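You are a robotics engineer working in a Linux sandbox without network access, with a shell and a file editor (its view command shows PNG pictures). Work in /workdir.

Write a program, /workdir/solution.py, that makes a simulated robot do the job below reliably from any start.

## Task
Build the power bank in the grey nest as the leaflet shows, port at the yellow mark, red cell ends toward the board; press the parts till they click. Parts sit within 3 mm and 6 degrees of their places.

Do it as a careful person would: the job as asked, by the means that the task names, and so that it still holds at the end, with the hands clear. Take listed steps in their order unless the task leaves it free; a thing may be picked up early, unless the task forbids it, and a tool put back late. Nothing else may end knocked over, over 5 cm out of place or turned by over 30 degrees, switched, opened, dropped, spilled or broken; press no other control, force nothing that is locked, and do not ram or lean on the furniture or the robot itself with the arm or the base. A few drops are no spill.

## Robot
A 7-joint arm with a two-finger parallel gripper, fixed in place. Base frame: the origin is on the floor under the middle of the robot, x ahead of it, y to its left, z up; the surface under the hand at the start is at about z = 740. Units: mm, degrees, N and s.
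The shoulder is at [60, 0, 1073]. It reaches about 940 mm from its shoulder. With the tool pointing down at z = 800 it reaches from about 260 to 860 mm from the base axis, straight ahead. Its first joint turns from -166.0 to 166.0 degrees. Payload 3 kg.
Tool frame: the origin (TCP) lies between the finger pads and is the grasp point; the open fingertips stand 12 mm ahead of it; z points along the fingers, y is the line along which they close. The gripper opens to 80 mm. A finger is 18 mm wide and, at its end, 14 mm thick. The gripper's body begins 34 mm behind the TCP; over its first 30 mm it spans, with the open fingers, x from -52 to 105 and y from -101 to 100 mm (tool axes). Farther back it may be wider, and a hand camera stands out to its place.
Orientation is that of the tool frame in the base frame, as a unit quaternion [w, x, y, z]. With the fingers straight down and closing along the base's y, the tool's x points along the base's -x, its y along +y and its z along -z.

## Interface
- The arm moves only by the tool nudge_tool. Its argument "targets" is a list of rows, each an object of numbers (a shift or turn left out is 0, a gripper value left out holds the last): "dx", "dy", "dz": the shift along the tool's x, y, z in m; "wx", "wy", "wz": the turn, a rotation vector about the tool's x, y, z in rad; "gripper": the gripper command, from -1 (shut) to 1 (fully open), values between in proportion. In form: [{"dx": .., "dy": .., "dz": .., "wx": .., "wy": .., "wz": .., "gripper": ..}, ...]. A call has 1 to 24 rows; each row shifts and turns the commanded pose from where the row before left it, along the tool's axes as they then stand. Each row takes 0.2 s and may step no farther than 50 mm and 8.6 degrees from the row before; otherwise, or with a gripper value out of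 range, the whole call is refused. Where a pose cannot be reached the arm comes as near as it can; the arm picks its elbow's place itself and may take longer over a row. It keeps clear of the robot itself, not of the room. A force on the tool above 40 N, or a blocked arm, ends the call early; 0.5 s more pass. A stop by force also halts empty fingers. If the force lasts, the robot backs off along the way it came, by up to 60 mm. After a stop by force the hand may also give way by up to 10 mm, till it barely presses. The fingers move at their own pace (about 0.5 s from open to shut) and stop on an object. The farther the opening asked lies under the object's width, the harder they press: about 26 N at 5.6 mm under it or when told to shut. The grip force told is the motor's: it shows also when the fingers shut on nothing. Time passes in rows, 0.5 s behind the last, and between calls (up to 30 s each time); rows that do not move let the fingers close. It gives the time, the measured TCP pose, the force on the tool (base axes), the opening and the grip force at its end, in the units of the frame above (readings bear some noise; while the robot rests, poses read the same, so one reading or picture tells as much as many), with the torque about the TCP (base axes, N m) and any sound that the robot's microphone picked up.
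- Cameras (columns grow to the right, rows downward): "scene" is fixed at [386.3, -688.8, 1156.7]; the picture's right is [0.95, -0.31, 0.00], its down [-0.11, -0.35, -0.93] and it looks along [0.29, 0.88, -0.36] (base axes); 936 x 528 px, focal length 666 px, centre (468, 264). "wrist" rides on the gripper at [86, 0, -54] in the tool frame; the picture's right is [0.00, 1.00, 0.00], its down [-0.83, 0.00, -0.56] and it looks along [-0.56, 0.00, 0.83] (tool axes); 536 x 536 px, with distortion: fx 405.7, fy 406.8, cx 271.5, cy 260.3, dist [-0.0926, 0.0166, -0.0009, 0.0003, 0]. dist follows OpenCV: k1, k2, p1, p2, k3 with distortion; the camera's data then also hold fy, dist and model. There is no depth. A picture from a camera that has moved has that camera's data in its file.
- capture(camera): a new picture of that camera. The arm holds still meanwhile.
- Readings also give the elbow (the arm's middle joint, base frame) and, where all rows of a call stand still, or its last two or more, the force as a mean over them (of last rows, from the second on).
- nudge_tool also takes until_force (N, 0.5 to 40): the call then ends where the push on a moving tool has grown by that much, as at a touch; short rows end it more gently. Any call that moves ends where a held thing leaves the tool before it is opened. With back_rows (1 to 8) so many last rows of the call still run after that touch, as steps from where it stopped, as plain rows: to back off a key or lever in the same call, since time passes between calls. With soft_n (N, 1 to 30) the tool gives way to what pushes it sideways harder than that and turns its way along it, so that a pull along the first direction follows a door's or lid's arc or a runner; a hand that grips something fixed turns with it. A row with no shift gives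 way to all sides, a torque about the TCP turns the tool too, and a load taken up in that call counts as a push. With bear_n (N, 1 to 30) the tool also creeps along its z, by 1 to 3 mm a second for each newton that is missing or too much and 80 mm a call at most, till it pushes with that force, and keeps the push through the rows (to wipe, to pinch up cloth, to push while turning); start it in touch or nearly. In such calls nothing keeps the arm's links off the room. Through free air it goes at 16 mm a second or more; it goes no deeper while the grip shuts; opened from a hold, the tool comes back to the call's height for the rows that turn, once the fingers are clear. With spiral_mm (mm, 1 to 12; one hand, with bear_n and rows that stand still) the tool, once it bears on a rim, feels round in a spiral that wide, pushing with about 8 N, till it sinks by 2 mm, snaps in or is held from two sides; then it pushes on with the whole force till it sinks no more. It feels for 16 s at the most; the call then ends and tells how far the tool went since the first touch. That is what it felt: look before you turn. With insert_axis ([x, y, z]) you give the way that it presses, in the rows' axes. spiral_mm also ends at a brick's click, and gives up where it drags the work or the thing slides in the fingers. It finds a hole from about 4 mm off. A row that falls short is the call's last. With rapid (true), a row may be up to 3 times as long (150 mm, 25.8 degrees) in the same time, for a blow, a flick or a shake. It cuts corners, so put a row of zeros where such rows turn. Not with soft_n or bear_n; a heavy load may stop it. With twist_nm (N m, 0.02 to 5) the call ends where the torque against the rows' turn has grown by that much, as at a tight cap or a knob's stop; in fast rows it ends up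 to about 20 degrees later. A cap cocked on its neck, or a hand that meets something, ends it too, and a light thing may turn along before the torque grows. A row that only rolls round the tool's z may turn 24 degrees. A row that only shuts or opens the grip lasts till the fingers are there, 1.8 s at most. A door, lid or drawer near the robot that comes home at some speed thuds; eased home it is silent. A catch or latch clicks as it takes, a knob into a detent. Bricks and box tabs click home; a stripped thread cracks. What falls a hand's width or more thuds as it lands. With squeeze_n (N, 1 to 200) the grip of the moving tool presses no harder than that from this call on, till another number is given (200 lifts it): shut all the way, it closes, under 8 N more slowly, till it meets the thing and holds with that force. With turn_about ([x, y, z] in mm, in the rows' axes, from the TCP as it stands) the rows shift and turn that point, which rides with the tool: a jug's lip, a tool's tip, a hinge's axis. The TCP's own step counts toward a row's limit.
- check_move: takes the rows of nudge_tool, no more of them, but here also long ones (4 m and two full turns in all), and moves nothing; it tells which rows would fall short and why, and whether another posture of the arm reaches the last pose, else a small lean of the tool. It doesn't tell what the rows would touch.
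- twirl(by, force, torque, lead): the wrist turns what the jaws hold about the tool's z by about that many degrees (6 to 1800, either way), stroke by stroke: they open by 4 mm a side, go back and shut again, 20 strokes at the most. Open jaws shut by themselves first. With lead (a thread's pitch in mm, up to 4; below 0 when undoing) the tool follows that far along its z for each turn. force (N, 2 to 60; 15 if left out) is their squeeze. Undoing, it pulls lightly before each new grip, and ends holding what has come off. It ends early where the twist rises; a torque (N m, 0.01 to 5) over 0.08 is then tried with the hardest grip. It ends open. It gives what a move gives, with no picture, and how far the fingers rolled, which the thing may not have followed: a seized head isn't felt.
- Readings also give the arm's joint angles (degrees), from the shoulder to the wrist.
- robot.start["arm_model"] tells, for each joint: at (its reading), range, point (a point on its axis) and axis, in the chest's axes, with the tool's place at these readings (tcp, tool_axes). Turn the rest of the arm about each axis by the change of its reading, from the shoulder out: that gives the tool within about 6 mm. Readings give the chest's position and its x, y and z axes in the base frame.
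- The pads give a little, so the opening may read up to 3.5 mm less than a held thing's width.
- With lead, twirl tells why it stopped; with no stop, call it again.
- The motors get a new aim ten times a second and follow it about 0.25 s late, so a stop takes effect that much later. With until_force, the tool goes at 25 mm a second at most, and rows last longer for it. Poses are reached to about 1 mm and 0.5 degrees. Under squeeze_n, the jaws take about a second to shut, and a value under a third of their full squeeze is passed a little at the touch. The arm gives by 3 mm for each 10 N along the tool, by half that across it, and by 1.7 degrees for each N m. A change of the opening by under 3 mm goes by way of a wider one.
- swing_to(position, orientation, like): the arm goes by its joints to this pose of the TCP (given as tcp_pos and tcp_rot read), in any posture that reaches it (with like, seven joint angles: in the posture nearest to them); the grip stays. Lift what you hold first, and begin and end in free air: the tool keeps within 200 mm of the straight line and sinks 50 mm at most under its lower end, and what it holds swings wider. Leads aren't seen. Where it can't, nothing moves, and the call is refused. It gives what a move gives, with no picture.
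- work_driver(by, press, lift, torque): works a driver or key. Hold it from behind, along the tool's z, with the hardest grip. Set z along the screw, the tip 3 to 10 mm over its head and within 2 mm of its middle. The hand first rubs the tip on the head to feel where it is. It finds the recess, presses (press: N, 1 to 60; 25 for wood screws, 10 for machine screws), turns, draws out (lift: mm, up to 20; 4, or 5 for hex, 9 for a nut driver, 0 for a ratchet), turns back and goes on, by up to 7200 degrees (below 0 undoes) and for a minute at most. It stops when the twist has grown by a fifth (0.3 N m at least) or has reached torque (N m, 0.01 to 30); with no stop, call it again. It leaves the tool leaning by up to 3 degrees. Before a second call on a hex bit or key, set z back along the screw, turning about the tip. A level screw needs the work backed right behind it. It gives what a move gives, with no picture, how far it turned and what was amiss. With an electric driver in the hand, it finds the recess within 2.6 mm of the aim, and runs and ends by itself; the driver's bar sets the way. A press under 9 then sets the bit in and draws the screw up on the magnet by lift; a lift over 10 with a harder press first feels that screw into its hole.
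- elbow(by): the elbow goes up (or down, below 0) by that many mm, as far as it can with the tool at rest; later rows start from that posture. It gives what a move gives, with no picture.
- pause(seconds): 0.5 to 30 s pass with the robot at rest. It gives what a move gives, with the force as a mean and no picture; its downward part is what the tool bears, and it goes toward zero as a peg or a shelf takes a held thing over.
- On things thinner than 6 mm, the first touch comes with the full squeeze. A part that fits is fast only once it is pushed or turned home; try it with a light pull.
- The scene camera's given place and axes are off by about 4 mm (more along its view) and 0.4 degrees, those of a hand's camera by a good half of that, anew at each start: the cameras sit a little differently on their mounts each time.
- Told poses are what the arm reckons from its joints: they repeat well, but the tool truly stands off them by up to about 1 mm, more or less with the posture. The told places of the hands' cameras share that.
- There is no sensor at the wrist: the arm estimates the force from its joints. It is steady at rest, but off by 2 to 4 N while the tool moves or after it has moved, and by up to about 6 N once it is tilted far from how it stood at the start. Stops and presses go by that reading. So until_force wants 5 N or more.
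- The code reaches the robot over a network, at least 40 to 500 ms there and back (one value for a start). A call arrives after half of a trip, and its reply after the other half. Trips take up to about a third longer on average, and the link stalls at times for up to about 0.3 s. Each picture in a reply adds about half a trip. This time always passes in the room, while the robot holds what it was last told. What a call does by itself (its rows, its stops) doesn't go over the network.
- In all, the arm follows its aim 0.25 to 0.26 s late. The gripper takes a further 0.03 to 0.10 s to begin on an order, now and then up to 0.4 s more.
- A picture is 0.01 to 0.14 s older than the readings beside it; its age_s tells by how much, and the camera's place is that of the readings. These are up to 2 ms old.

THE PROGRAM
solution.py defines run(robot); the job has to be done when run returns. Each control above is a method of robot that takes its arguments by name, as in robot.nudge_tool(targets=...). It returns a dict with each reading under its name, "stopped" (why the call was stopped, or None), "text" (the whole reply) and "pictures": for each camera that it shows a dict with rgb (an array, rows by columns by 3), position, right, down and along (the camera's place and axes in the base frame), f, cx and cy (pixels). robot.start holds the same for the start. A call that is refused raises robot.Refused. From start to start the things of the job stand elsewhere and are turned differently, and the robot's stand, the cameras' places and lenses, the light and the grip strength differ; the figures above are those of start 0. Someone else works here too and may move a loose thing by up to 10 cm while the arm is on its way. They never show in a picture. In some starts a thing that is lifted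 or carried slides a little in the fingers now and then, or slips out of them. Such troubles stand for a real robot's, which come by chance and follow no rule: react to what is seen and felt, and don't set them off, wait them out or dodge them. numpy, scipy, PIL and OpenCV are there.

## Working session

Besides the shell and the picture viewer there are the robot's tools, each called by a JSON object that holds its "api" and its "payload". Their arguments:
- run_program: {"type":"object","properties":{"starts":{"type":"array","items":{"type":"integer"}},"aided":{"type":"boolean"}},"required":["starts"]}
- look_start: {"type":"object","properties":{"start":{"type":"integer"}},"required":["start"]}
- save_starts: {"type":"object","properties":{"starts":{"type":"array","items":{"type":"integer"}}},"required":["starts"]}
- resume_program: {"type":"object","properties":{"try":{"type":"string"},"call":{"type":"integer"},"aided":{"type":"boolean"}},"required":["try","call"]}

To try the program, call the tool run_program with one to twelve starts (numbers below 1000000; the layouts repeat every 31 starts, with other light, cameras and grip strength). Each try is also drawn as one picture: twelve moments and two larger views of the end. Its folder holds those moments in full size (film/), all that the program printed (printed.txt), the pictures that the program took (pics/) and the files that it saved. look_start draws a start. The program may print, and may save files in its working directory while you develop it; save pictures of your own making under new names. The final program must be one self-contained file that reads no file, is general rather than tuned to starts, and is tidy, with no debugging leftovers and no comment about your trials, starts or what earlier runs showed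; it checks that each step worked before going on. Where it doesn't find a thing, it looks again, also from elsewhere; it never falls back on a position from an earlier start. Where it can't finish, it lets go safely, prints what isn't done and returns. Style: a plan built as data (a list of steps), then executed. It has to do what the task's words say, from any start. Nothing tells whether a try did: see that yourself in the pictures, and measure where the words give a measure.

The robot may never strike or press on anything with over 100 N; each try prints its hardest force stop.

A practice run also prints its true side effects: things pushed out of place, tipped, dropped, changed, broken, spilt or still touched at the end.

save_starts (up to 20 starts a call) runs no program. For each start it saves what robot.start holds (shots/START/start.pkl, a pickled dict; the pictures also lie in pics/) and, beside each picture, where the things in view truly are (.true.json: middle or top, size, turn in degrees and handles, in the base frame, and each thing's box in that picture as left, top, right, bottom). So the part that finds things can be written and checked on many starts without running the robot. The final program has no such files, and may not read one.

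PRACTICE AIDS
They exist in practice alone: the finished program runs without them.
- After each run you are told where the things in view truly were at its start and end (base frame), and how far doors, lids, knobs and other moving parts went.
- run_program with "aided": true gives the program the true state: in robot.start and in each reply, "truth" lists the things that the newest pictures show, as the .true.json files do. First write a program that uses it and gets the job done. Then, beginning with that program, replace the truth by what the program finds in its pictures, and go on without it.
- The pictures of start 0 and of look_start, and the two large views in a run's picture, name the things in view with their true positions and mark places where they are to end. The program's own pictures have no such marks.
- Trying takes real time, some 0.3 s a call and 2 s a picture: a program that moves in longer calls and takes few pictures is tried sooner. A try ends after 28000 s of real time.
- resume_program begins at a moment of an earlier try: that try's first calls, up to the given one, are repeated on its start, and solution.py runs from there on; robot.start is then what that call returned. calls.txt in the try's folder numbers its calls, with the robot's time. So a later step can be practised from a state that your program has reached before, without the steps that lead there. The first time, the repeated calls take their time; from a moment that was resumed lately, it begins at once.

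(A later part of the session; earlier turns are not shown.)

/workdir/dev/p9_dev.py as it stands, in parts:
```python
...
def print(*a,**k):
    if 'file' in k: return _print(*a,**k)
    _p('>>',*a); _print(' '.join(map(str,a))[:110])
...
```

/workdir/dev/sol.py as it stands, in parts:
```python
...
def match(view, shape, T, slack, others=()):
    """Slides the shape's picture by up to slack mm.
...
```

```bash
cd /workdir/dev; cat p5_arm.py p6_bench.py
```

```text
# ---------------------------------------------------------------- the arm

YAW_RANGE = (-108, 198)
LONGEST_REACH = 716.0


def attitude(yaw, lean=(0, 0)):
    """The tool pointing down, turned by yaw and then leant by a level rotation vector."""
    return twist([0, 0, 0, *lean, 0]) @ turn(Z, yaw) @ DOWN


def lean_of(tool):
    axis = np.cross(-Z, tool[:3, 2])
    return unit(axis)[:2] * np.degrees(np.arctan2(np.linalg.norm(axis), -tool[2, 2]))


class Arm:
    def __init__(self, robot):
        self.robot = robot
        self.shoulder = np.array(robot.start["chest position"]) + robot.start["arm_model"]["point"][1]
        self.camera_error = np.eye(4)
        self.bias = np.zeros(3)
        self.clicks = 0
        self.note(robot.start)
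        self.view_of(robot.start["pictures"]["wrist"])

    def note(self, reply):
        w, x, y, z = reply["tcp_rot"]
        self.told = np.array(reply["tcp_pos"])
        self.tool = pose(self.told + self.bias, Rotation.from_quat([x, y, z, w]).as_matrix())
        self.opening, self.force = reply["opening"], np.array(reply["force"])
        self.stopped = reply["stopped"]
        self.listen(reply)

    def listen(self, reply):
        self.clicks += any(sound in str(reply.get("heard")) for sound in ("snap", "click"))

    def view_of(self, picture):
        view = View(picture)
        self.tool = view.tool = view.told @ inv(MOUNT)
        self.bias = self.tool[:3, 3] - self.told
        view.camera = view.told @ self.camera_error
        view.hand = fingers(self.tool, self.opening)
        return view

    def look(self):
        reply = self.robot.capture(camera="wrist")
        self.listen(reply)
        return self.view_of(reply["pictures"]["wrist"])

    def bearing(self, position):
        x, y = position[:2] - self.shoulder[:2]
        return np.degrees(np.arctan2(y, x))

    def wrist_turn(self, tool):
        """The tool's yaw against the direction in which the arm stretches."""
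        yaw = heading(inv(attitude(0, lean_of(tool)) @ inv(DOWN)) @ tool @ inv(DOWN))
        return wrap(yaw - self.bearing(tool[:3, 3]) - 45) + 45

    def stretch(self, tool):
        """Distance from the shoulder to the wrist."""
        offset = tool[:3, 3] - 207 * tool[:3, 2] - self.shoulder
        along = offset @ tool[:3, 2]
        return np.hypot(along, np.sqrt(offset @ offset - along ** 2) - 88)

    def reaches(self, tool, spare=0.0):
        outward = unit((tool[:3, 3] - self.shoulder) * [1, 1, 0])
        return (280 < self.stretch(tool) < LONGEST_REACH - spare and tool[:3, 2] @ outward > -0.64
                and YAW_RANGE[0] + spare < self.wrist_turn(tool) < YAW_RANGE[1] - spare)

    def between(self, a, b, step=45.0):
        """Poses from a to b, turning the way that the wrist can."""
        yaws = [self.wrist_turn(T) + self.bearing(T[:3, 3]) for T in (a, b)]
        first, last = [np.r_[T[:3, 3], yaw, lean_of(T)] for T, yaw in zip((a, b), yaws)]
        change = last - first
        count = max(np.linalg.norm(change[:3]) / step, (abs(change[3]) + np.linalg.norm(change[4:])) / 8, 1)
        return [pose(v[:3]) @ attitude(v[3], v[4:]) for v in np.linspace(first, last, int(np.ceil(count)) + 1)[1:]]

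    def follow(self, poses, opening=None, still=3, **options):
        """Goes through the poses; tells whether nothing stopped it."""
        rows = []
        for a, b in zip([self.tool] + poses, poses):
            v = untwist(inv(a) @ b)
            rows.append(dict(zip(("dx", "dy", "dz", "wx", "wy", "wz"),
                                 map(float, np.r_[v[:3] / 1000, np.radians(v[3:])]))))
        rows += [{"dx": 0.0} for _ in range(still)]
        if opening is not None:
            rows[0]["gripper"] = float(np.clip(opening / 40 - 1, -1, 1))
        for i in range(0, len(rows), 24):
            self.note(self.robot.nudge_tool(targets=rows[i:i + 24], **options))
            if self.stopped:
                return False
        return True

    def move(self, goal, step=45.0, **options):
        return self.follow(self.between(self.tool, goal, step), **options)

    def trim(self, goal, tolerance):
        """Corrects what the arm's friction leaves of a move, in damped steps."""
        for _ in range(5):
            error = untwist(inv(self.tool @ shift(z=TIP)) @ goal @ shift(z=TIP))
            level = (self.tool[:3, :3] @ error[:3]) * [1, 1, 0.4]
            if np.linalg.norm(level) < tolerance and np.abs(error[3:]).max() < 0.5:
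                break
            share = 0.6 if np.linalg.norm(error[:3]) < 2 else 1.0
            if not self.move(self.tool @ twist(share * untwist(inv(self.tool) @ goal)), still=2):
                return False
        return True

    def grip(self, opening):
        self.follow([], opening, still=4)


# ---------------------------------------------------------------- what is known of the table

def distance(points, obstacles):
    """Least distance of points from the (bodies, pose) in obstacles."""
    least = np.inf
    for bodies, T in obstacles:
        local = apply(inv(T), points)
        for body in bodies:
            near = local[((local - body.centre) ** 2).sum(1) < (body.radius + 15) ** 2]
            if len(near):
                least = min(least, (near @ body.planes[:, :3].T + body.planes[:, 3]).max(1).min())
    return least


def as_obstacles(scene):
    return [([body for body, _ in shape.bodies], T) for shape, T in scene]


class Bench:
    def __init__(self):
        self.home = self.nest = None    # the nest as first measured, and as the arm finds it now
        self.base = None                # the frame of the lower shell in the nest
        self.leaflet, self.clutter, self.views = [], [], []
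        self.loose, self.fitted = [], []    # parts; and (kind, seat)

    def parts(self, without=None):
        return ([(kind, self.base @ seat) for kind, seat in self.fitted]
                + [(part.kind, part.pose) for part in self.loose if part is not without])

    def scenery(self, without=None):
        return [(NEST, self.nest)] + [(kind.shape, T) for kind, T in self.parts(without)]

    def obstacles(self, without=None):
        return [(kind.solids, T) for kind, T in self.parts(without)] + as_obstacles([(NEST, self.nest)]) + self.clutter

    def roof(self):
        """The height above which the hand and its load can cross the table."""
        return max([TABLE_Z + 29] + [apply(T, kind.shape.corners)[:, 2].max() + 4 for kind, T in self.parts()])

    def clear_of_leaflet(self, points):
        return distance(points, as_obstacles(self.leaflet)) > 6

    def free_seats(self, step):
        return [seat for seat in step.seats if not any(seat is taken for _, taken in self.fitted)]

    def seat_of(self, part, step):
        """The seat in which a part stands ready to be pressed, or None."""
        for seat in self.free_seats(step):
            for S in part.kind.symmetries:
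                error = untwist(inv(self.base @ seat) @ part.pose @ S)
                if np.linalg.norm(error[:2]) < 2.5 and error[2] < step.proud + 2.5 and np.linalg.norm(error[3:]) < 10:
                    return seat
        return None

    def bare(self, points):
        """Tells whether points of the table have been seen empty and nothing is known to lie there now."""
        seen = np.zeros(len(points), bool)
        for view, table in self.views:
            pixels = np.clip(np.round(view.project(points)), 0, view.size - 1).astype(int)
            seen |= table[pixels[:, 1], pixels[:, 0]]
        return seen.mean() > 0.97 and distance(points + 3 * Z, self.obstacles()) > 2.5

    def add(self, part):
        """Notes a loose part, in place of what was thought to lie there."""
        apart = max(14, 0.7 * (part.kind.shape.high - part.kind.shape.low)[:2].min())
        self.loose = [other for other in self.loose if other.kind.colour != part.kind.colour
                      or np.linalg.norm(other.centre - part.centre) > apart] + [part]

    def take_stock(self, views):
        """Notes the loose parts, the bare table and the low holders in views from afar."""
        self.views = [(view, colour_mask(view, "table")) for view in views]
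        for colour in dict.fromkeys(kind.colour for kind in KINDS.values()):
            kinds, scenery = lookalikes(colour), self.scenery()
            found = [locate([view], kind, spot, lying(kind, kind.rests[:1]), True, scenery)
                     for view in views for spot in spots_of(view, kinds[0], scenery + self.leaflet) for kind in kinds]
            for part in sorted(found, key=lambda part: part.merit):
                if part.agrees > 0.45:
                    self.add(part)
        for view in views:
            for colour, height in (("white", 9.0), ("black", 7.0)):
                for outline in blobs(view, colour, TABLE_Z + height, 700, 7000, self.scenery() + self.leaflet):
                    hull = cv2.convexHull(outline)[:, 0]
                    corners = np.vstack([np.c_[hull, np.full(len(hull), TABLE_Z + z)] for z in (0, height)])
                    self.clutter.append((solid(corners), LEVEL))

    def measure(self, part, prior, views, reaches):
        """Refines a loose part's pose; tells whether the newest view still shows it there."""
        kind, others = part.kind, self.scenery(part)
        spread = (5, 5, 0.6, 0.3, 0.3, 8) if part.flat else (5, 5, 0.8, 1.5, 1.5, 8)
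        T, agrees = fit_part(views, kind, prior, spread, others, reaches=reaches, start=part.pose)
        if len(views) > 1:
            agrees = fit(views[-1:], kind.shape, T, [0.3] * 6, others, reaches=(3, 2))[1]
        there = agrees > max(0.3, 0.55 * part.agrees)
        if there:
            part.pose = T
        return there

    def measure_build(self, view, held):
        """Corrects the nest for the arm's present posture, and the shell for its play in the nest."""
        parts = [(kind.shape, seat) for kind, seat in self.fitted]
        T, agrees = fit([view], NEST, self.home, (1.5, 1.5, 0.5, 0.2, 0.2, 0.5),
                        [(shape, self.base @ seat) for shape, seat in parts] + held, reaches=(5, 3, 2), start=self.nest)
        if agrees > 0.4:
            self.base, self.nest = T @ inv(self.nest) @ self.base, T
        if parts:
            T, agrees = fit([view], merged(parts), self.nest @ SHELL_IN_NEST, (0.6, 0.6, 0.2, 0.1, 0.1, 0.4),
                            [(NEST, self.nest)] + held, reaches=(4, 3, 2), start=self.base)
            if agrees > 0.4:
                self.base = T


# ---------------------------------------------------------------- choosing poses for the hand

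@dataclass
class Grasp:
    grip: Grip
    tool: np.ndarray    # in the part's frame
    opening: float      # on the way in

    def in_hand(self):
        """The part's pose in the tool once the pads have centred it and turned it square."""
        T = inv(self.tool)
        point, axis = apply(T, self.grip.point), T[:3, :3] @ self.grip.axis
        swing = np.cross(axis * np.sign(axis[1]), Y)
        return pose(point * [1, 0, 1]) @ twist([0, 0, 0, *np.degrees(swing)]) @ pose(-point) @ T


class Planner:
    def __init__(self, arm, bench):
        self.arm, self.bench = arm, bench

    def viewpoints(self, point, range_, turns=(0, 45, -45, 90, -90, 170), tilts=(0, -15, 12, -30)):
        """Free poses from which the camera sees a point in the middle of its picture."""
        points = hand_points(80)
        for extra, tilt, angle in product((0, 40, 90, 160), tilts, turns):
            R = turn(Z, self.arm.bearing(point) + angle) @ turn(Y, -tilt) @ DOWN
            tool = pose(point - apply(R @ MOUNT, Z * (range_ + extra))) @ R
            hand = apply(tool, points)
            if self.arm.reaches(tool, 10) and hand[:, 2].min() > TABLE_Z + 45 and self.bench.clear_of_leaflet(hand):
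                yield tool

    def grasps(self, part):
        """Ways to take a part, the plainest first."""
        kind, options = part.kind, []
        pitches = np.radians(np.arange(-52, 53, 4))
        for grip in kind.grips:
            point, axis = apply(part.pose, grip.point), part.pose[:3, :3] @ grip.axis
            if kind.round_about == 0 and grip.axis[0] == 0:
                axis = unit(np.cross(Z, part.pose[:3, 0]))
                grip = replace(grip, axis=part.pose[:3, :3].T @ axis)
            if abs(axis[2]) > 0.7:
                continue
            for across in (axis, -axis):
                down = unit(across * across[2] - Z)
                level = pose(point, np.c_[np.cross(across, down), across, down])
                approach = np.c_[np.sin(pitches), 0 * pitches, np.cos(pitches)] @ (inv(part.pose) @ level)[:3, :3].T
                askew = np.abs(np.arcsin(approach[:, 0])) if kind.round_about == 0 else np.arccos(-approach[:, 2] * 0.9999)
                costs = (np.degrees(0.4 * np.abs(pitches) + 0.6 * askew) + grip.cost + 60 * abs(axis[2])
                         + abs(self.arm.wrist_turn(level) - 45) / 60)
                options += [(cost + 2.5 * abs(roll), grip, level, pitch, roll)
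                            for cost, pitch in zip(costs, pitches) for roll in (0, 4, -4, 8, -8, 12, -12, 16, -16)
                            if grip.width * np.sin(np.radians(abs(roll))) < 10]
        others = self.bench.obstacles(part)
        for _, grip, level, pitch, roll in sorted(options, key=lambda option: option[0]):
            aimed = level @ turn(X, roll) @ turn(Y, np.degrees(pitch)) @ shift(z=grip.bite - TIP)
            if not self.arm.reaches(aimed, 6):
                continue
            for opening in (min(80, grip.width + 12), grip.width + 7):
                hand = apply(aimed, hand_points(opening))
                lift = max(0, TABLE_Z + 1 - hand[:, 2].min())
                hand, tool = hand + lift * Z, raised(aimed, lift)
                if (lift <= 8 * abs(np.sin(pitch)) and distance(hand, others) > 1.5
                        and distance(hand, [(kind.solids, part.pose)]) > 0.5 and self.bench.clear_of_leaflet(hand)
                        and distance(hand - 15 * tool[:3, 2], others) > 1.5):
                    yield Grasp(grip, inv(part.pose) @ tool, opening)
                    break

    def direct_grasp(self, part, step):
        """A grasp that lets the part be fitted without putting it down, or None."""
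        return next((grasp for grasp in islice(self.grasps(part), 60)
                     if self.seating(step, grasp.grip, grasp.in_hand())), None)

    def seating(self, step, grip, in_hand):
        """How a part held like this gets to its seat: (its pose there, height at which to let go), or None."""
        if not grip.fitting:
            return None
        kind, seat = step.kind, self.bench.free_seats(step)[0]
        tools = [self.bench.base @ seat @ S @ inv(in_hand) for S in kind.symmetries]
        leans = np.array([np.linalg.norm(lean_of(T)) for T in tools])
        costs = leans + [abs(self.arm.wrist_turn(T) - 80) / 40 for T in tools]
        points, obstacles = hand_points(grip.width + RELEASE), self.bench.obstacles()
        for k in np.argsort(costs)[:8]:
            hand = apply(tools[k], points)
            if leans[k] < 30 and self.arm.reaches(tools[k], 2) and self.bench.clear_of_leaflet(hand):
                for height in np.arange(0, kind.gap + 0.1, 0.5):
                    if distance(hand + height * Z, obstacles) > 0.3:
                        return seat @ kind.symmetries[k], height
        return None

    def parking(self, step, grip, in_hand):
        """A pose on the table for the held part, from which it can be taken in a better way, or None."""
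        arm, kind = self.arm, step.kind
        ring = np.vstack([lathe(0, 0, [(r, TABLE_Z)], 24) for r in np.arange(5, kind.size / 2 + 36, 8)])
        spots = [arm.shoulder[:2] + r * np.array([np.cos(a), np.sin(a)])
                 for r in range(440, 721, 35) for a in np.radians(np.arange(-32, 45, 4))]
        spots = sorted((spot for spot in spots if self.bench.bare(ring + [*spot, 0])),
                       key=lambda spot: np.linalg.norm(spot - arm.tool[:2, 3]))
        points, obstacles = hand_points(min(80, grip.width + 8)), self.bench.obstacles()
        for rest in kind.rests:
            holds = [rest @ S @ inv(in_hand) for S in kind.symmetries]
            holds = [T for T in holds if T[2, 2] < -0.55 and apply(T, points)[:, 2].min() > 0.3]
            if not holds:
                continue
            hold = min(holds, key=lambda T: T[2, 2])
            for spot, angle in product(spots[:40], (0, 30, -30, 60, -60, 90, -90, 135, -135, 180)):
                place = shift(*spot, TABLE_Z) @ turn(Z, heading(arm.tool) - heading(hold) + angle)
                hand = apply(place @ hold, points)
                if (arm.reaches(place @ hold, 12) and distance(hand, obstacles) > 3 and self.bench.clear_of_leaflet(hand)
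                        and (rest is not kind.rests[0] or self.direct_grasp(Part(kind, place @ rest), step))):
                    return place @ hold @ in_hand
        return None
```

```bash
cd /workdir/dev; cat p7_job.py p9_dev.py
```

```text
# ---------------------------------------------------------------- the job

class Unfinished(Exception):
    """The job cannot go on."""


class Retry(Exception):
    """A part is not where or how it should be; it has to be looked for again."""


class Job:
    def __init__(self, robot):
        self.arm, self.bench = Arm(robot), Bench()
        self.planner = Planner(self.arm, self.bench)
        self.held = self.grip = None
        self.as_gripped = self.in_hand = None   # the held part's pose in the tool, at first and now
        self.seen_gripped = 0.0                 # share of its edges seen at first
        self.swing = 0.0                        # by how much it may have swung unseen
        self.trail = []     # places where the part in work has last been

    # ---- getting about

    def go(self, goal, step, **options):
        if not self.arm.move(goal, step, **options):
            raise Retry(self.arm.stopped)

    def load(self, opening):
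        """Points of the hand and of what it holds, which may slide down and swing between the pads."""
        points = [hand_points(opening)]
        if self.held:
            corners = np.vstack([body.corners for body in self.held.kind.solids])
            points += [apply(shift(z=5) @ swung(self.in_hand, share * self.swing), corners)
                       for share in (-1, -0.5, 0, 0.5, 1)]
        return np.vstack(points)

    def travel(self, goal, opening=None):
        """Lifts and crosses above everything on the table. An empty hand then comes down at goal."""
        arm, roof = self.arm, self.bench.roof()
        points = self.load(max(arm.opening, opening or 0))

        def lifted(T):
            return raised(T, max(0, roof - apply(T, points)[:, 2].min()))

        def drawn_in(T, by):
            return pose(-by * unit((T[:3, 3] - arm.shoulder) * [1, 1, 0])) @ T

        start, end = lifted(arm.tool), lifted(goal)
        for out, back in [(0, 0), (70, 0), (0, 70), (70, 70), (150, 150), (240, 240)]:
            stops = [start] + [drawn_in(T, by) for T, by in ((start, out), (end, back)) if by] + [end]
            path = [lifted(T) for a, b in zip(stops, stops[1:]) for T in arm.between(a, b, 20 if self.held else 40)]
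            if all(arm.stretch(T) < LONGEST_REACH and self.bench.clear_of_leaflet(apply(T, points)) for T in path[:-1]):
                break
        if start[2, 3] - arm.tool[2, 3] > 2:
            self.go(start, 15, still=0)
        if not arm.follow(path if self.held else path + arm.between(end, goal, 15), opening):
            raise Retry(arm.stopped)

    def look_from(self, tool):
        self.travel(tool, 80)
        return self.arm.look()

    def overview(self, bearing, radius, height=290):
        return self.look_from(shift(*self.arm.shoulder[:2], TABLE_Z + height) @ turn(Z, bearing) @ shift(radius)
                              @ turn(Y, 12) @ DOWN)

    # ---- finding things

    def survey(self):
        """Finds the leaflet, the nest and the parts, and calibrates the camera."""
        bench, views = self.bench, []
        for bearings, radius in (((-24, -2, 20, 42), 470), ((60, 30, 8, -14, -45), 400)):
            views += [self.overview(bearing, radius) for bearing in bearings]
            bench.leaflet = find_leaflet(views)
            nest = find_nest(views, bench.leaflet)
            if nest is not None and bench.leaflet:
                break
        if nest is None:
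            raise Unfinished("the nest was not found")
        close = [self.look_from(tool)
                 for range_, angle, tilt in [(230, 170, -10), (200, 90, 0), (200, 0, 15), (220, 0, -25), (200, -85, 0)]
                 for tool in islice(self.planner.viewpoints(nest[:3, 3] + 9 * Z, range_, [angle], [tilt, tilt / 2, 0]), 1)]
        nest, self.arm.camera_error, agrees = calibrate(close + views, nest)
        if agrees < 0.5:
            raise Unfinished("the nest could not be measured")
        bench.home, bench.nest, bench.base = nest, nest, nest @ SHELL_IN_NEST
        bench.take_stock(views)

    def lookouts(self):
        """Views round the places where a lost part has been, then of the whole table."""
        for turns in ((0, 45, -45), (90, -90, 170)):
            for point in self.trail[::-1]:
                for tool in islice(self.planner.viewpoints(np.array([*point[:2], TABLE_Z]), 280, turns), 1):
                    yield self.look_from(tool)
        for (radius, height), bearing in product(((470, 290), (590, 220), (340, 250)), (-42, -22, -2, 18, 38, 55)):
            yield self.overview(bearing, radius, height)

    def leads(self, kind):
        """Places where a part of a kind may lie; one that has gone astray comes before those that are known."""
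        bench, tried = self.bench, []
        known = [part for part in bench.loose if part.kind is kind]
        if known and not self.trail:
            part = min(known, key=lambda part: np.linalg.norm(part.centre - self.arm.shoulder))
            bench.loose.remove(part)
            self.trail = [part.centre]
            yield part.centre
        last = (self.trail or [bench.nest[:3, 3]])[-1]
        for view in self.lookouts():
            view.expect(bench.scenery())
            for spot in sorted(spots_of(view, kind, bench.leaflet), key=lambda spot: np.linalg.norm(spot - last)):
                if sum(np.linalg.norm(spot - other) < 15 for other in tried) < 2:
                    tried.append(spot)
                    yield spot

    def search(self, kind):
        for spot in self.leads(kind):
            part = self.inspect(kind, spot)
            if part:
                self.bench.add(part)
                if part.kind is kind:
                    return part
        raise Unfinished(f"no loose {kind.name} was found")

    def inspect(self, kind, spot):
        """Looks at a spot from two sides. Returns the part of that colour there, however it lies, or None."""
        views, points, scenery = [], [], self.bench.scenery()
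        for tool in self.planner.viewpoints(spot, 130 + kind.size / 2):
            if all((tool @ MOUNT)[:3, 2] @ view.camera[:3, 2] < 0.92 for view in views):
                view = self.look_from(tool)
                view.expect(scenery)
                near = [s for s in spots_of(view, kind, self.bench.leaflet) if np.linalg.norm(s - spot) < 45]
                if not near and not views:
                    break
                views.append(view)
                points.append(min(near, key=lambda s: np.linalg.norm(s - spot), default=spot))
                if len(views) == 2:
                    break
        if not views:
            return None
        middle = crossing(views, points)
        found = [locate(views, other, middle, lying(other, other.rests) if flat else fallen(other), flat, scenery)
                 for other in lookalikes(kind.colour) for flat in (True, False)]
        part = max(found, key=lambda part: part.merit * (1.12 if part.flat else 1))
        return part if part.agrees > 0.45 else None

    # ---- handling parts

    def pick(self, part, step):
        """Takes a part, by a grasp that lets it be fitted if there is one."""
        arm, name, prior, views = self.arm, part.kind.name, part.pose, []
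        for _ in range(5):
            grasp = self.planner.direct_grasp(part, step) or next(self.planner.grasps(part), None)
            if grasp is None:
                raise Retry(f"the {name} cannot be reached")
            hover = raised(part.pose @ grasp.tool @ shift(z=-20), 28)
            if views and np.abs(untwist(inv(hover) @ arm.tool)).max() < 8:
                break
            self.travel(hover, grasp.opening)
            views = [arm.look()]
            if not self.bench.measure(part, prior, views, (10, 6, 4, 2)):
                raise Retry(f"the {name} is no longer where it was")
        for back in (16, 0):
            goal = part.pose @ grasp.tool @ shift(z=-back)
            self.go(goal, 8, opening=grasp.opening, until_force=10)
            arm.trim(goal, 0.6)
            views.append(arm.look())
            if not self.bench.measure(part, prior, views, (4, 2)):
                raise Retry(f"the {name} is no longer where it was")
        grip, squared = grasp.grip, replace(grasp, tool=inv(part.pose) @ arm.tool).in_hand()
        arm.grip(0)
        if not grip.width - 5 < arm.opening < grip.width + 2.5:
            arm.grip(grasp.opening)
            raise Retry(f"the fingers did not close properly on the {name}")
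        self.bench.loose.remove(part)
        view = arm.look()
        T, agrees = fit_part([view], part.kind, view.tool @ squared, (0.4, 0.5, 0.4, 1, 2, 1), self.bench.scenery(),
                             view.tool)
        self.held, self.grip, self.seen_gripped, self.swing = part, grip, agrees, 22
        self.as_gripped = self.in_hand = inv(view.tool) @ T if agrees > 0.45 else squared
        self.go(raised(arm.tool, 15), 5)

    def check_grip(self):
        if self.arm.opening < 3:
            raise Retry(f"the {self.held.kind.name} has left the hand")

    def check_hold(self, view):
        """Measures how far the held part has slid or swung between the fingers. Tells whether it is seen."""
        self.check_grip()
        tool, others = view.tool, self.bench.scenery()
        kind = self.held.kind
        fits = [fit_part([view], kind, tool @ self.as_gripped, (0.15, 0.25, 2, 0.6, 2, 0.4), others, tool,
                         reaches=(5, 3, 2), start=tool @ shift(z=slide) @ self.in_hand) for slide in (0, 2.5, 5)]
        T, agrees = max(fits, key=lambda found: found[1] + 0.08 * (found is fits[0]))
        if agrees < 0.7 * self.seen_gripped:
            fits = [fit_part([view], kind, tool @ shift(z=slide) @ swung(self.in_hand, angle), (2, 0.5, 3, 1, 6, 1),
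                             others, tool, reaches=(12, 8, 5, 3, 2)) for angle in range(-49, 50, 7) for slide in (0, 4)]
            wide = max(fits, key=lambda found: found[1])
            if wide[1] > max(agrees + 0.12, 0.45):
                T, agrees = wide
                self.as_gripped = inv(tool) @ T
        if agrees > 0.4:
            self.in_hand = inv(tool) @ T
        self.swing = 22 if agrees > 0.25 else 90
        return agrees > 0.25

    def let_go(self, room, T):
        """Opens and lifts the hand; the part is then taken to lie loose at T."""
        self.check_grip()
        arm, part, self.held = self.arm, self.held, None
        part.pose = T
        self.bench.loose.append(part)
        self.trail.append(part.centre)
        arm.grip(min(80, max(self.grip.width + room, arm.opening + 4.6)))
        clear = raised(arm.tool, 25)
        if not arm.move(clear, 8):
            self.go(clear, 8)

    def set_aside(self, step):
        """Puts the held part on a free spot of the table."""
        arm = self.arm
        T = self.planner.parking(step, self.grip, self.in_hand)
        if T is None:
            raise Unfinished(f"there is no free spot for the {step.kind.name}")
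        self.travel(T @ inv(self.in_hand))
        before = self.in_hand
        self.check_hold(arm.look())
        if np.abs(untwist(inv(before) @ self.in_hand)[3:]).max() > 10:
            raise Retry(f"the {step.kind.name} has swung in the hand")
        tool = T @ inv(self.in_hand)
        if arm.move(raised(tool, 6), 5, until_force=12) and arm.trim(raised(tool, 6), 0.8):
            arm.move(raised(tool, -0.8), 1.5, until_force=12)
        self.held.flat = True
        self.let_go(8, T)

    def insert(self, step):
        """Lowers the held part into its seat and lets go. Tells whether that worked."""
        arm, bench, part = self.arm, self.bench, self.held
        for clearance in (18, 10, None):
            plan = self.planner.seating(step, self.grip, self.in_hand)
            if plan is None:
                return False
            seat, height = plan
            goal = bench.base @ seat @ inv(self.in_hand)
            if clearance:
                above = raised(goal, step.proud + clearance)
                if clearance > 10 or np.abs(untwist(inv(goal) @ arm.tool)[3:]).max() > 5:
                    self.travel(above)
                if clearance == 10:
                    self.go(above, 6, until_force=10)
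                view = arm.look()
                if not self.check_hold(view):
                    return False
                bench.measure_build(view, [(part.kind.shape, view.tool @ self.in_hand)])
        if not arm.trim(raised(goal, step.proud + 8), 0.3):
            raise Retry(arm.stopped)
        arm.move(raised(goal, max(height or -2, step.proud - 2)), 1.0, until_force=12)
        self.check_grip()
        guided = goal[2, 3] + max(height, step.proud) + 2.6
        if arm.tool[2, 3] > guided:
            arm.follow([], still=20, bear_n=9, spiral_mm=3, insert_axis=(-arm.tool[2, :3]).tolist())
        if arm.tool[2, 3] > guided:
            self.go(raised(arm.tool, 12), 6)
            return False
        part.flat = False
        self.let_go(RELEASE, raised(bench.base @ seat, step.proud))
        part.pose, agrees = fit_part([arm.look()], part.kind, part.pose, (0.7, 0.7, 3, 3, 3, 2), bench.scenery(part))
        if agrees < 0.3 or bench.seat_of(part, step) is None:
            raise Retry(f"the {part.kind.name} does not stand in its seat")
        return True

    def press(self, part, step, clicks):
        """Presses a part home with the shut fingers, till it has clicked and feels low enough."""
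        arm, bench = self.arm, self.bench
        seat = bench.seat_of(part, step)
        start = step.proud + 6
        for point, overtravel in step.presses:
            tops = [pose(apply(bench.base @ seat, point)) @ attitude(heading(bench.base) + yaw) @ shift(z=-TIP)
                    for yaw in (0, 180)]
            top = min(tops, key=lambda T: abs(arm.wrist_turn(T) - 60))
            self.travel(raised(top, start + 10), 0)
            self.go(raised(top, start), 5, until_force=10)
            arm.trim(raised(top, start), 0.6)
            if not arm.move(raised(top, -overtravel), (start + overtravel) / 20, until_force=34):
                arm.move(raised(top, -4), 2, until_force=20)
            height = arm.tool[2, 3] - top[2, 3]
            self.go(raised(top, start + 20), 8)
            if height < 2.4 and (arm.clicks > clicks or not step.clicks):
                break
        if height >= 2.4:
            raise Retry(f"the {part.kind.name} stands {height:.1f} mm too high")
        if step.clicks and arm.clicks == clicks:
            print(f"{step.label}: it is down in its seat, but no click was heard")
        bench.loose.remove(part)
        bench.fitted.append((part.kind, seat))

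    def carry_out(self, step):
        self.trail, part, clicks, pressed = [], None, self.arm.clicks, False
        for _ in range(12):
            try:
                if self.held:
                    self.set_aside(step)
                if part not in self.bench.loose:
                    part = self.search(step.kind)
                self.trail = [part.centre]
                if pressed or self.bench.seat_of(part, step) is None:
                    pressed = False
                    self.pick(part, step)
                    if not self.insert(step):
                        continue
                pressed = True
                self.press(part, step, clicks)
                return
            except Retry as reason:
                print(f"{step.label}: {reason}")
                if self.held and self.arm.opening < 3:
                    self.held = None
                    self.trail.append(self.arm.tool[:3, 3])
                if part in self.bench.loose:
                    self.bench.loose.remove(part)
        raise Unfinished(f"the {step.kind.name} would not go in")

    def stand_clear(self, step):
        """Puts down what is still held and lifts the open hand."""
        arm = self.arm
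        with suppress(Unfinished, Retry):
            if self.held:
                self.set_aside(step)
        if self.held:
            arm.move(raised(arm.tool, TABLE_Z + TIP - arm.tool[2, 3]), 5, until_force=8)
            arm.grip(min(80, arm.opening + 8))
        arm.move(raised(arm.tool, 40), 10)
        arm.move(pose(-80 * unit((arm.tool[:3, 3] - arm.shoulder) * [1, 1, 0])) @ raised(arm.tool, 80), 30, opening=80)


def run(robot):
    job, pending = Job(robot), list(PLAN)
    try:
        job.survey()
        while pending:
            job.carry_out(pending[0])
            pending.pop(0)
    except (Unfinished, Retry, robot.Refused) as reason:
        print(f"Stopped: {reason}. Not done: {', '.join(step.label for step in pending)}.")
    job.stand_clear(pending[0] if pending else None)


# ======== dev hooks
import pickle, time, traceback, sys
_LOG=[]; _T0=time.time(); _PICS=[]; _TRUTH=[None]; _JOB=[None]; _CASES=[]
_F=open('log.txt','w')
def _p(*a): print(*a,file=_F,flush=True)
_print=print
def print(*a,**k):
    if 'file' in k: return _print(*a,**k)
    _p('>>',*a); _print(' '.join(map(str,a))[:110])
def _f(T): return f"{np.round(T[:3,3],2).tolist()} yaw {heading(T):.2f} tilt {np.degrees(np.arccos(np.clip(T[2,2],-1,1))):.1f}"
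_vo=Arm.view_of
def _view_of(self,picture):
    b=self.bias.copy(); v=_vo(self,picture); v.n=len(_PICS); _PICS.append((picture,self.opening,self.camera_error)); _p(f'  PIC {v.n} dbias {np.round(self.bias-b,2)}'); return v
Arm.view_of=_view_of
_fit=fit
def fit(views,shape,T,spread,others=(),axes=np.eye(4),reaches=(6,3,2),start=None):
    R,q=_fit(views,shape,T,spread,others,axes,reaches,start)
    f=sys._getframe(1)
    if f.f_code.co_name=='fit_part': f=f.f_back
    who=f.f_code.co_name
    name=next((k for k,v in KINDS.items() if v.shape is shape),'nest' if shape is NEST else 'whole')
    _LOG.append((views[-1].n,who,name,R,q))
    if who not in('locate','find_nest','check_hold'):
        pv=pose(apply(T,shape.centre),axes[:3,:3]); _p(f'    fit {who} {name} pic {views[-1].n} q {q:.2f} d {np.round(untwist(inv(pv)@R@inv(T)@pv),2).tolist()} -> {_f(R)}')
    return R,q
_loc=locate
def locate(views,kind,middle,attitudes,flat,others):
    r=_loc(views,kind,middle,attitudes,flat,others)
    _p(f'    locate {kind.name} pics {[v.n for v in views]} mid {np.round(middle).tolist()} n {len(attitudes)} flat {flat} q {r.agrees:.2f} merit {r.merit:.0f}',np.round(r.centre,1).tolist(),_f(r.pose))
    return r
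def _tr(r): return [(t['name'][:7],t.get('centre'),t.get('yaw'),t.get('tilt')) for t in r if 'leaf' not in t['name']]
_listen=Arm.listen
def _li(self,reply):
    _listen(self,reply); self.truth=reply.get('truth',[])
    if 'pictures' in reply and 'tcp_pos' not in reply or sys._getframe(1).f_code.co_name=='look': _TRUTH.append((len(_PICS),self.truth))
    if reply.get('heard') or reply.get('stopped'): _p('  !!',reply.get('heard'),reply.get('stopped'))
Arm.listen=_li
_cal=calibrate
def calibrate(v,n):
    r=_cal(v,n); _p('CAL',_f(r[0]),np.round(untwist(r[1]),2),round(r[2],2)); return r
_note=Arm.note
def _nt(self,reply):
    _note(self,reply); self.reply=reply
Arm.note=_nt
_fo=Arm.follow
def _follow(self,poses,opening=None,still=3,**o):
    r=_fo(self,poses,opening,still,**o); f=sys._getframe(1)
    while f.f_code.co_name in('move','grip','go','_faulty','<lambda>'): f=f.f_back
    e=np.r_[self.tool[:3,3]-poses[-1][:3,3],untwist(pose(rotation=self.tool[:3,:3]@poses[-1][:3,:3].T))[3:]] if poses else np.zeros(0)
    _p(f"  t{self.reply['time_s']} {f.f_code.co_name} n{len(poses)} at {np.round(self.tool[:3,3],1).tolist()} err {np.round(e,1).tolist()} F {self.force.tolist()} op {self.opening} {o or ''}"+(f" J {np.round(self.reply['joint angles']).astype(int).tolist()}" if f.f_code.co_name=='travel' else ''))
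    return r
Arm.follow=_follow
def _wrap(name,show):
    g=getattr(Job,name)
    def w(self,*a,**k):
        _JOB[0]=self; r=g(self,*a,**k); show(self,r,*a); return r
    setattr(Job,name,w)
_wrap('survey',lambda s,r:_p('SURVEY',*[f'\n   {p.kind.name} {_f(p.pose)}' for p in s.bench.loose],'\n   leaflet',[(_f(l[1]),l[0].low,l[0].high) for l in s.bench.leaflet],'clutter',[np.round(c[0][0].centre[:2]).tolist() for c in s.bench.clutter]))
_wrap('pick',lambda s,r,p,st:_p('PICKED',p.kind.name,'lean',np.round(lean_of(s.arm.tool),1),'turn',round(s.arm.wrist_turn(s.arm.tool)),'stretch',round(s.arm.stretch(s.arm.tool)),'grip',s.grip.width,s.grip.point,s.grip.bite))
def _insp(s,r,k,spot):
    b=s.bench; _CASES.append(dict(kind=k.name,spot=spot,pic=len(_PICS)-1,nest=b.nest,parts=[(a.name,T) for a,T in b.parts()],truth=s.arm.truth,found=r and r.pose))
    _p('INSPECT',k.name,np.round(spot),r and (np.round(r.centre,1).tolist(),_f(r.pose),r.flat),'truth',[t for t in _tr(s.arm.truth) if np.linalg.norm(np.array(t[1])-spot)<50])
_wrap('inspect',_insp)
_wrap('check_hold',lambda s,r,v:_p('    HOLD',s.held.kind.name,'pic',v.n,'q',sorted([round(float(l[4]),2) for l in _LOG[-33:] if l[0]==v.n and l[1]=='check_hold'])[::-1][:3],'n',len([1 for l in _LOG[-33:] if l[0]==v.n and l[1]=='check_hold']),'ref',round(s.seen_gripped,2),'d',np.round(untwist(pose(-apply(s.as_gripped,s.held.kind.shape.centre))@s.in_hand@inv(s.as_gripped)@pose(apply(s.as_gripped,s.held.kind.shape.centre))),2).tolist()))
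_wrap('set_aside',lambda s,r,st:_p('ASIDE',st.label,_f(s.bench.loose[-1].pose)))
_wrap('carry_out',lambda s,r,st:_p('DONE',st.label,'clicks',s.arm.clicks,'cpu',round(time.process_time())))
_run=run
def run(robot):
    try: _run(robot)
    except Exception: traceback.print_exc(file=sys.stdout); traceback.print_exc(file=_F)
    pickle.dump((_PICS,_LOG),open('dev.pkl','wb')); pickle.dump((_TRUTH[1:],_CASES),open('truth.pkl','wb'))
```

```bash
cd /workdir; ls runs | tail -30; grep -n "fit measure\|>>" runs/022_start13/log.txt | sed -n 1,70p | cut -c1-170
```

```text
016_start16
016_start2
016_start4
016_start6
016_start7
016_start9
017_start0
018_start0
018_start18
019_start0
020_start0
020_start2
020_start3
020_start4
020_start6
020_start7
021_start10
021_start11
021_start12
021_start3
021_start5
021_start8
022_start11
022_start13
022_start14
022_start15
022_start17
022_start19
022_start20
022_start21
62:    fit measure lower shell pic 12 q 0.01 d [2.91, -4.68, -0.0, 0.0, 0.0, 11.8] -> [563.63, 113.0, 740.79] yaw -148.11 tilt 0.1
63:>> lower shell into the nest: the lower shell is no longer where it was
77:    fit measure lower shell pic 16 q 0.87 d [-0.02, 0.2, 0.03, 0.09, 0.04, 0.0] -> [512.83, 137.48, 740.82] yaw -163.82 tilt 0.1
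83:    fit measure lower shell pic 17 q 0.88 d [-0.01, 0.08, -0.11, 0.0, -0.08, 0.02] -> [512.85, 137.35, 740.69] yaw -163.80 tilt 0.0
84:    fit measure lower shell pic 17 q 0.91 d [-0.02, -0.1, 0.01, 0.1, 0.09, -0.0] -> [512.82, 137.27, 740.7] yaw -163.81 tilt 0.1
87:    fit measure lower shell pic 18 q 0.88 d [0.01, 0.03, -0.06, 0.01, -0.06, 0.04] -> [512.86, 137.3, 740.74] yaw -163.78 tilt 0.0
88:    fit measure lower shell pic 18 q 0.90 d [0.04, -0.05, 0.01, 0.09, 0.01, 0.01] -> [512.9, 137.26, 740.75] yaw -163.77 tilt 0.1
98:    fit measure_build nest pic 20 q 0.73 d [0.37, 0.23, -0.74, -0.22, -0.01, 0.05] -> [680.13, -58.6, 740.89] yaw -89.86 tilt 0.3
102:    fit measure_build nest pic 21 q 0.74 d [0.23, 0.43, -0.43, 0.05, -0.06, 0.03] -> [680.0, -58.35, 741.2] yaw -89.89 tilt 0.1
123:    fit measure cell pic 25 q 0.78 d [-0.33, -0.44, 0.43, -0.16, 0.01, 0.04] -> [673.72, 125.5, 751.56] yaw -103.85 tilt 0.1
127:    fit measure cell pic 26 q 0.62 d [0.18, -0.31, 0.0, -0.16, 0.02, 0.09] -> [674.23, 125.63, 751.13] yaw -103.79 tilt 0.0
128:    fit measure cell pic 26 q 0.68 d [-0.24, 0.25, 0.31, -0.05, 0.0, -0.1] -> [673.98, 125.88, 751.44] yaw -103.89 tilt 0.0
131:    fit measure cell pic 27 q 0.50 d [0.05, -0.14, 0.15, -0.29, 0.08, -0.04] -> [674.1, 125.8, 751.28] yaw -103.92 tilt 0.1
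132:    fit measure cell pic 27 q 0.43 d [-0.01, 0.04, 0.02, -0.01, 0.01, -0.02] -> [674.09, 125.84, 751.3] yaw -103.95 tilt 0.1
133:>> first cell: the cell is no longer where it was
146:    fit measure cell pic 31 q 0.83 d [-0.3, -0.04, 0.12, -0.1, -0.02, -0.11] -> [673.87, 125.66, 751.32] yaw -104.01 tilt 0.0
149:    fit measure cell pic 32 q 0.75 d [-0.19, -0.02, 0.11, -0.12, 0.01, -0.02] -> [673.98, 125.69, 751.31] yaw -103.92 tilt 0.0
150:    fit measure cell pic 32 q 0.69 d [0.08, 0.01, -0.01, -0.02, 0.0, -0.0] -> [674.06, 125.7, 751.29] yaw -103.92 tilt 0.0
156:    fit measure cell pic 33 q 0.63 d [-0.2, 0.01, 0.16, -0.2, -0.04, -0.06] -> [673.97, 125.71, 751.36] yaw -103.96 tilt 0.1
157:    fit measure cell pic 33 q 0.40 d [0.01, 0.02, 0.07, 0.08, -0.0, 0.09] -> [673.98, 125.74, 751.43] yaw -103.87 tilt 0.0
158:>> first cell: the cell is no longer where it was
171:    fit measure cell pic 37 q 0.79 d [-0.64, 0.17, 0.68, -0.21, 0.02, 0.03] -> [673.7, 125.99, 751.36] yaw -103.80 tilt 0.1
176:    fit measure cell pic 38 q 0.74 d [-0.66, 0.08, 0.68, -0.26, -0.02, 0.03] -> [673.67, 125.9, 751.36] yaw -103.81 tilt 0.1
177:    fit measure cell pic 38 q 0.70 d [0.01, -0.05, -0.04, -0.04, -0.01, -0.02] -> [673.68, 125.85, 751.32] yaw -103.83 tilt 0.1
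181:    fit measure cell pic 39 q 0.58 d [-0.76, 0.06, 0.77, -0.39, 0.01, -0.08] -> [673.58, 125.88, 751.46] yaw -103.91 tilt 0.1
182:    fit measure cell pic 39 q 0.37 d [0.22, -0.18, -0.06, 0.08, -0.02, -0.09] -> [673.79, 125.7, 751.4] yaw -104.00 tilt 0.0
183:>> first cell: the cell is no longer where it was
196:    fit measure cell pic 43 q 0.76 d [-0.49, -0.3, 0.63, -0.12, 0.02, -0.02] -> [673.78, 125.61, 751.57] yaw -103.87 tilt 0.1
200:    fit measure cell pic 44 q 0.70 d [-0.12, -0.2, 0.28, -0.0, -0.03, 0.18] -> [674.15, 125.72, 751.22] yaw -103.67 tilt 0.3
201:    fit measure cell pic 44 q 0.69 d [-0.04, 0.11, 0.07, -0.14, 0.02, -0.11] -> [674.11, 125.82, 751.28] yaw -103.77 tilt 0.1
204:    fit measure cell pic 45 q 0.60 d [-0.37, -0.22, 0.51, -0.21, 0.02, 0.01] -> [673.9, 125.7, 751.45] yaw -103.84 tilt 0.0
205:    fit measure cell pic 45 q 0.43 d [-0.04, -0.01, 0.02, -0.08, 0.02, -0.04] -> [673.86, 125.69, 751.47] yaw -103.87 tilt 0.0
206:>> first cell: the cell is no longer where it was
219:    fit measure cell pic 49 q 0.75 d [-0.07, -0.07, 0.29, -0.04, -0.01, 0.12] -> [674.0, 125.72, 751.45] yaw -103.82 tilt 0.1
223:    fit measure cell pic 50 q 0.67 d [-0.04, -0.07, 0.03, 0.09, -0.05, 0.06] -> [674.03, 125.71, 751.2] yaw -103.88 tilt 0.2
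224:    fit measure cell pic 50 q 0.68 d [-0.29, 0.17, 0.13, -0.13, 0.03, 0.03] -> [673.73, 125.88, 751.32] yaw -103.85 tilt 0.1
227:    fit measure cell pic 51 q 0.56 d [-0.26, -0.09, 0.24, -0.08, 0.02, -0.11] -> [673.8, 125.7, 751.4] yaw -104.05 tilt 0.1
228:    fit measure cell pic 51 q 0.41 d [-0.19, -0.1, -0.03, -0.11, 0.04, 0.13] -> [673.61, 125.61, 751.37] yaw -103.92 tilt 0.0
229:>> first cell: the cell is no longer where it was
242:    fit measure cell pic 55 q 0.73 d [-0.37, 0.0, 0.07, -0.04, 0.01, 0.1] -> [673.74, 125.81, 751.29] yaw -103.81 tilt 0.0
246:    fit measure cell pic 56 q 0.71 d [-0.3, -0.04, -0.13, 0.04, -0.11, 0.08] -> [673.81, 125.77, 751.1] yaw -103.83 tilt 0.2
247:    fit measure cell pic 56 q 0.69 d [-0.05, 0.02, -0.01, -0.01, 0.0, 0.0] -> [673.76, 125.79, 751.08] yaw -103.82 tilt 0.1
250:    fit measure cell pic 57 q 0.61 d [-0.28, -0.02, -0.1, -0.01, -0.13, 0.09] -> [673.83, 125.79, 751.12] yaw -103.82 tilt 0.2
251:    fit measure cell pic 57 q 0.44 d [0.07, 0.0, 0.01, -0.06, 0.01, 0.01] -> [673.9, 125.79, 751.13] yaw -103.80 tilt 0.0
252:>> first cell: the cell is no longer where it was
265:    fit measure cell pic 61 q 0.74 d [-0.2, 0.05, -0.13, 0.12, -0.06, -0.0] -> [673.82, 125.6, 751.41] yaw -103.93 tilt 0.0
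268:    fit measure cell pic 62 q 0.62 d [0.22, 0.16, -0.63, 0.14, -0.05, -0.07] -> [674.23, 125.71, 750.91] yaw -104.00 tilt 0.0
269:    fit measure cell pic 62 q 0.69 d [-0.39, 0.34, 0.37, 0.08, -0.01, 0.14] -> [673.84, 126.05, 751.27] yaw -103.87 tilt 0.1
272:    fit measure cell pic 63 q 0.54 d [-0.03, 0.14, -0.38, 0.19, -0.11, 0.08] -> [673.99, 125.69, 751.16] yaw -103.85 tilt 0.1
273:    fit measure cell pic 63 q 0.42 d [-0.07, 0.02, 0.04, -0.07, 0.04, -0.05] -> [673.92, 125.72, 751.2] yaw -103.90 tilt 0.0
274:>> first cell: the cell is no longer where it was
287:    fit measure cell pic 67 q 0.79 d [-0.42, 0.19, -0.05, 0.05, -0.04, -0.06] -> [673.56, 125.86, 751.37] yaw -103.98 tilt 0.0
290:    fit measure cell pic 68 q 0.74 d [-0.38, 0.18, 0.04, 0.13, -0.07, 0.08] -> [673.6, 125.84, 751.46] yaw -103.84 tilt 0.1
291:    fit measure cell pic 68 q 0.69 d [0.12, -0.05, -0.03, 0.14, -0.04, 0.05] -> [673.72, 125.79, 751.43] yaw -103.80 tilt 0.2
294:    fit measure cell pic 69 q 0.61 d [-0.34, 0.16, 0.01, 0.14, -0.02, 0.06] -> [673.64, 125.82, 751.42] yaw -103.86 tilt 0.1
295:    fit measure cell pic 69 q 0.41 d [0.09, -0.05, -0.07, 0.02, -0.0, -0.01] -> [673.74, 125.78, 751.36] yaw -103.87 tilt 0.1
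296:>> first cell: the cell is no longer where it was
309:    fit measure cell pic 73 q 0.76 d [-0.38, 0.1, -0.01, -0.09, -0.01, -0.18] -> [673.53, 125.9, 751.24] yaw -104.08 tilt 0.1
312:    fit measure cell pic 74 q 0.73 d [-0.3, 0.06, 0.04, -0.04, -0.0, 0.03] -> [673.6, 125.86, 751.29] yaw -103.86 tilt 0.1
313:    fit measure cell pic 74 q 0.69 d [0.13, -0.07, -0.05, 0.07, -0.03, 0.02] -> [673.73, 125.79, 751.24] yaw -103.84 tilt 0.0
316:    fit measure cell pic 75 q 0.62 d [-0.28, 0.04, 0.08, -0.19, -0.11, -0.07] -> [673.62, 125.84, 751.33] yaw -103.96 tilt 0.3
317:    fit measure cell pic 75 q 0.45 d [0.2, -0.08, 0.02, 0.11, -0.04, -0.03] -> [673.82, 125.76, 751.36] yaw -103.99 tilt 0.1
318:>> first cell: the cell is no longer where it was
331:    fit measure cell pic 79 q 0.80 d [-0.15, 0.01, 0.41, -0.01, -0.01, -0.09] -> [673.81, 125.72, 751.48] yaw -103.96 tilt 0.0
334:    fit measure cell pic 80 q 0.73 d [-0.09, -0.01, 0.27, 0.03, -0.05, -0.04] -> [673.87, 125.69, 751.34] yaw -103.91 tilt 0.1
335:    fit measure cell pic 80 q 0.67 d [-0.02, 0.01, 0.01, -0.02, -0.01, 0.01] -> [673.84, 125.7, 751.35] yaw -103.90 tilt 0.1
338:    fit measure cell pic 81 q 0.60 d [-0.01, -0.01, 0.16, 0.22, 0.04, 0.08] -> [673.94, 125.69, 751.24] yaw -103.79 tilt 0.3
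339:    fit measure cell pic 81 q 0.43 d [-0.15, 0.11, -0.02, -0.15, 0.04, -0.0] -> [673.79, 125.81, 751.22] yaw -103.79 tilt 0.1
340:>> first cell: the cell is no longer where it was
353:    fit measure cell pic 85 q 0.78 d [-0.31, 0.42, 0.14, 0.08, -0.06, -0.08] -> [673.68, 126.02, 751.43] yaw -104.01 tilt 0.1
```

```bash
cd /workdir; cat dev/summ.py dev/ed.py; python3 - <<'E'
import glob,re,collections
# distribution of last-view agreement in measure
D=collections.defaultdict(list)
for f in sorted(glob.glob('runs/02[0-2]_*/log.txt')):
    L=open(f).read().split('\n')
    cur=[]
    for l in L:
        m=re.match(r'\s+fit measure (.+?) pic (\d+) q ([\d.]+)',l)
        if m: cur.append((m[1],int(m[2]),float(m[3])))
        if l.startswith('PICKED'):
            if cur:
                k=cur[-1][0]
                D[k].append((cur[-5][2] if len(cur)>=5 else None,cur[-3][2] if len(cur)>=3 else None,cur[-1][2]))
            cur=[]
for k,v in D.items():
    print(k,[sorted(x[i] for x in v if x[i] is not None)[:6] for i in range(3)])
E
```

```text
import sys,re,glob
# summ.py PREFIX : one block per run
for d in sorted(glob.glob(f'/workdir/runs/{sys.argv[1]}*'),key=lambda d:int(d.split('start')[1])):
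    L=open(d+'/log.txt').read().split('\n'); out=[]; cur=[]; last=0
    for l in L:
        if 'fit insert' in l:
            m=re.search(r'q (\S+) d (\[.*?\])',l); v=eval(m[2]); cur.append(f"seat q{m[1]} [{v[0]:.1f} {v[1]:.1f} {v[2]:.1f}]")
        elif 'HOLD' in l:
            m=re.search(r'q (\[.*?\]) .* d (\[.*?\])',l); v=eval(m[2]); hold=f"hold q{max(eval(m[1]))} [{v[0]:.1f} {v[2]:.1f} {v[4]:.1f}]"
        elif ' insert ' in l and "force': 12" in l:
            m=re.search(r'err (\[.*?\]) F (\[.*?\])',l); v=eval(m[1]); F=eval(m[2]); cur.append(hold); cur.append(f"ins [{v[0]} {v[1]} {v[2]}] F{F[2]:.0f}")
        elif ' press n2' in l and "force': 34" in l:
            m=re.search(r'at (\[.*?\]) err (\[.*?\]) F (\[.*?\])',l); cur.append(f"P z{eval(m[1])[2]} F{eval(m[3])[2]:.0f}")
        elif l.startswith('>>'): cur.append('<'+l.split(':',1)[1][:40]+'>')
        elif l.startswith('ASIDE'): cur.append('ASIDE')
        elif l.startswith('  !! snap'): cur.append('snap')
        elif l.startswith('DONE'): out.append(f"  {l[5:12]} "+' '.join(cur)); cur=[]
    print(d.split('/')[-1]); 
    for o in out+([' '.join(cur)] if cur else []):
        if len(sys.argv)<3 or sys.argv[2] in o: print(o)
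def sub(f,old,new,n=1):
    s=open(f).read(); assert old in s,(f,old[:60]); open(f,'w').write(s.replace(old,new,n))
def between(f,a,b,new):
    s=open(f).read(); i=s.index(a); j=s.index(b,i); open(f,'w').write(s[:i]+new+s[j:])
lower shell [[0.87, 0.87, 0.89, 0.9, 0.9, 0.93], [0.88, 0.91, 0.92, 0.92, 0.94, 0.94], [0.88, 0.9, 0.9, 0.9, 0.9, 0.9]]
cell [[0.72, 0.73, 0.78, 0.8, 0.84, 0.85], [0.58, 0.61, 0.66, 0.66, 0.67, 0.67], [0.52, 0.54, 0.57, 0.63, 0.66, 0.67]]
board [[0.84, 0.84, 0.84, 0.84, 0.85, 0.86], [0.76, 0.78, 0.8, 0.8, 0.8, 0.81], [0.7, 0.71, 0.72, 0.73, 0.74, 0.74]]
display [[0.64, 0.64, 0.87, 0.87, 0.88, 0.88], [0.64, 0.71, 0.81, 0.86, 0.86, 0.86], [0.63, 0.71, 0.78, 0.78, 0.8, 0.81]]
upper shell [[0.48, 0.88, 0.9, 0.91, 0.92, 0.92], [0.47, 0.85, 0.85, 0.85, 0.86, 0.86], [0.56, 0.79, 0.8, 0.8, 0.81, 0.81]]
button [[0.86, 0.9, 0.9, 0.91, 0.92, 0.92], [0.88, 0.91, 0.92, 0.93, 0.93, 0.93], [0.67, 0.74, 0.81, 0.83, 0.87, 0.88]]
```

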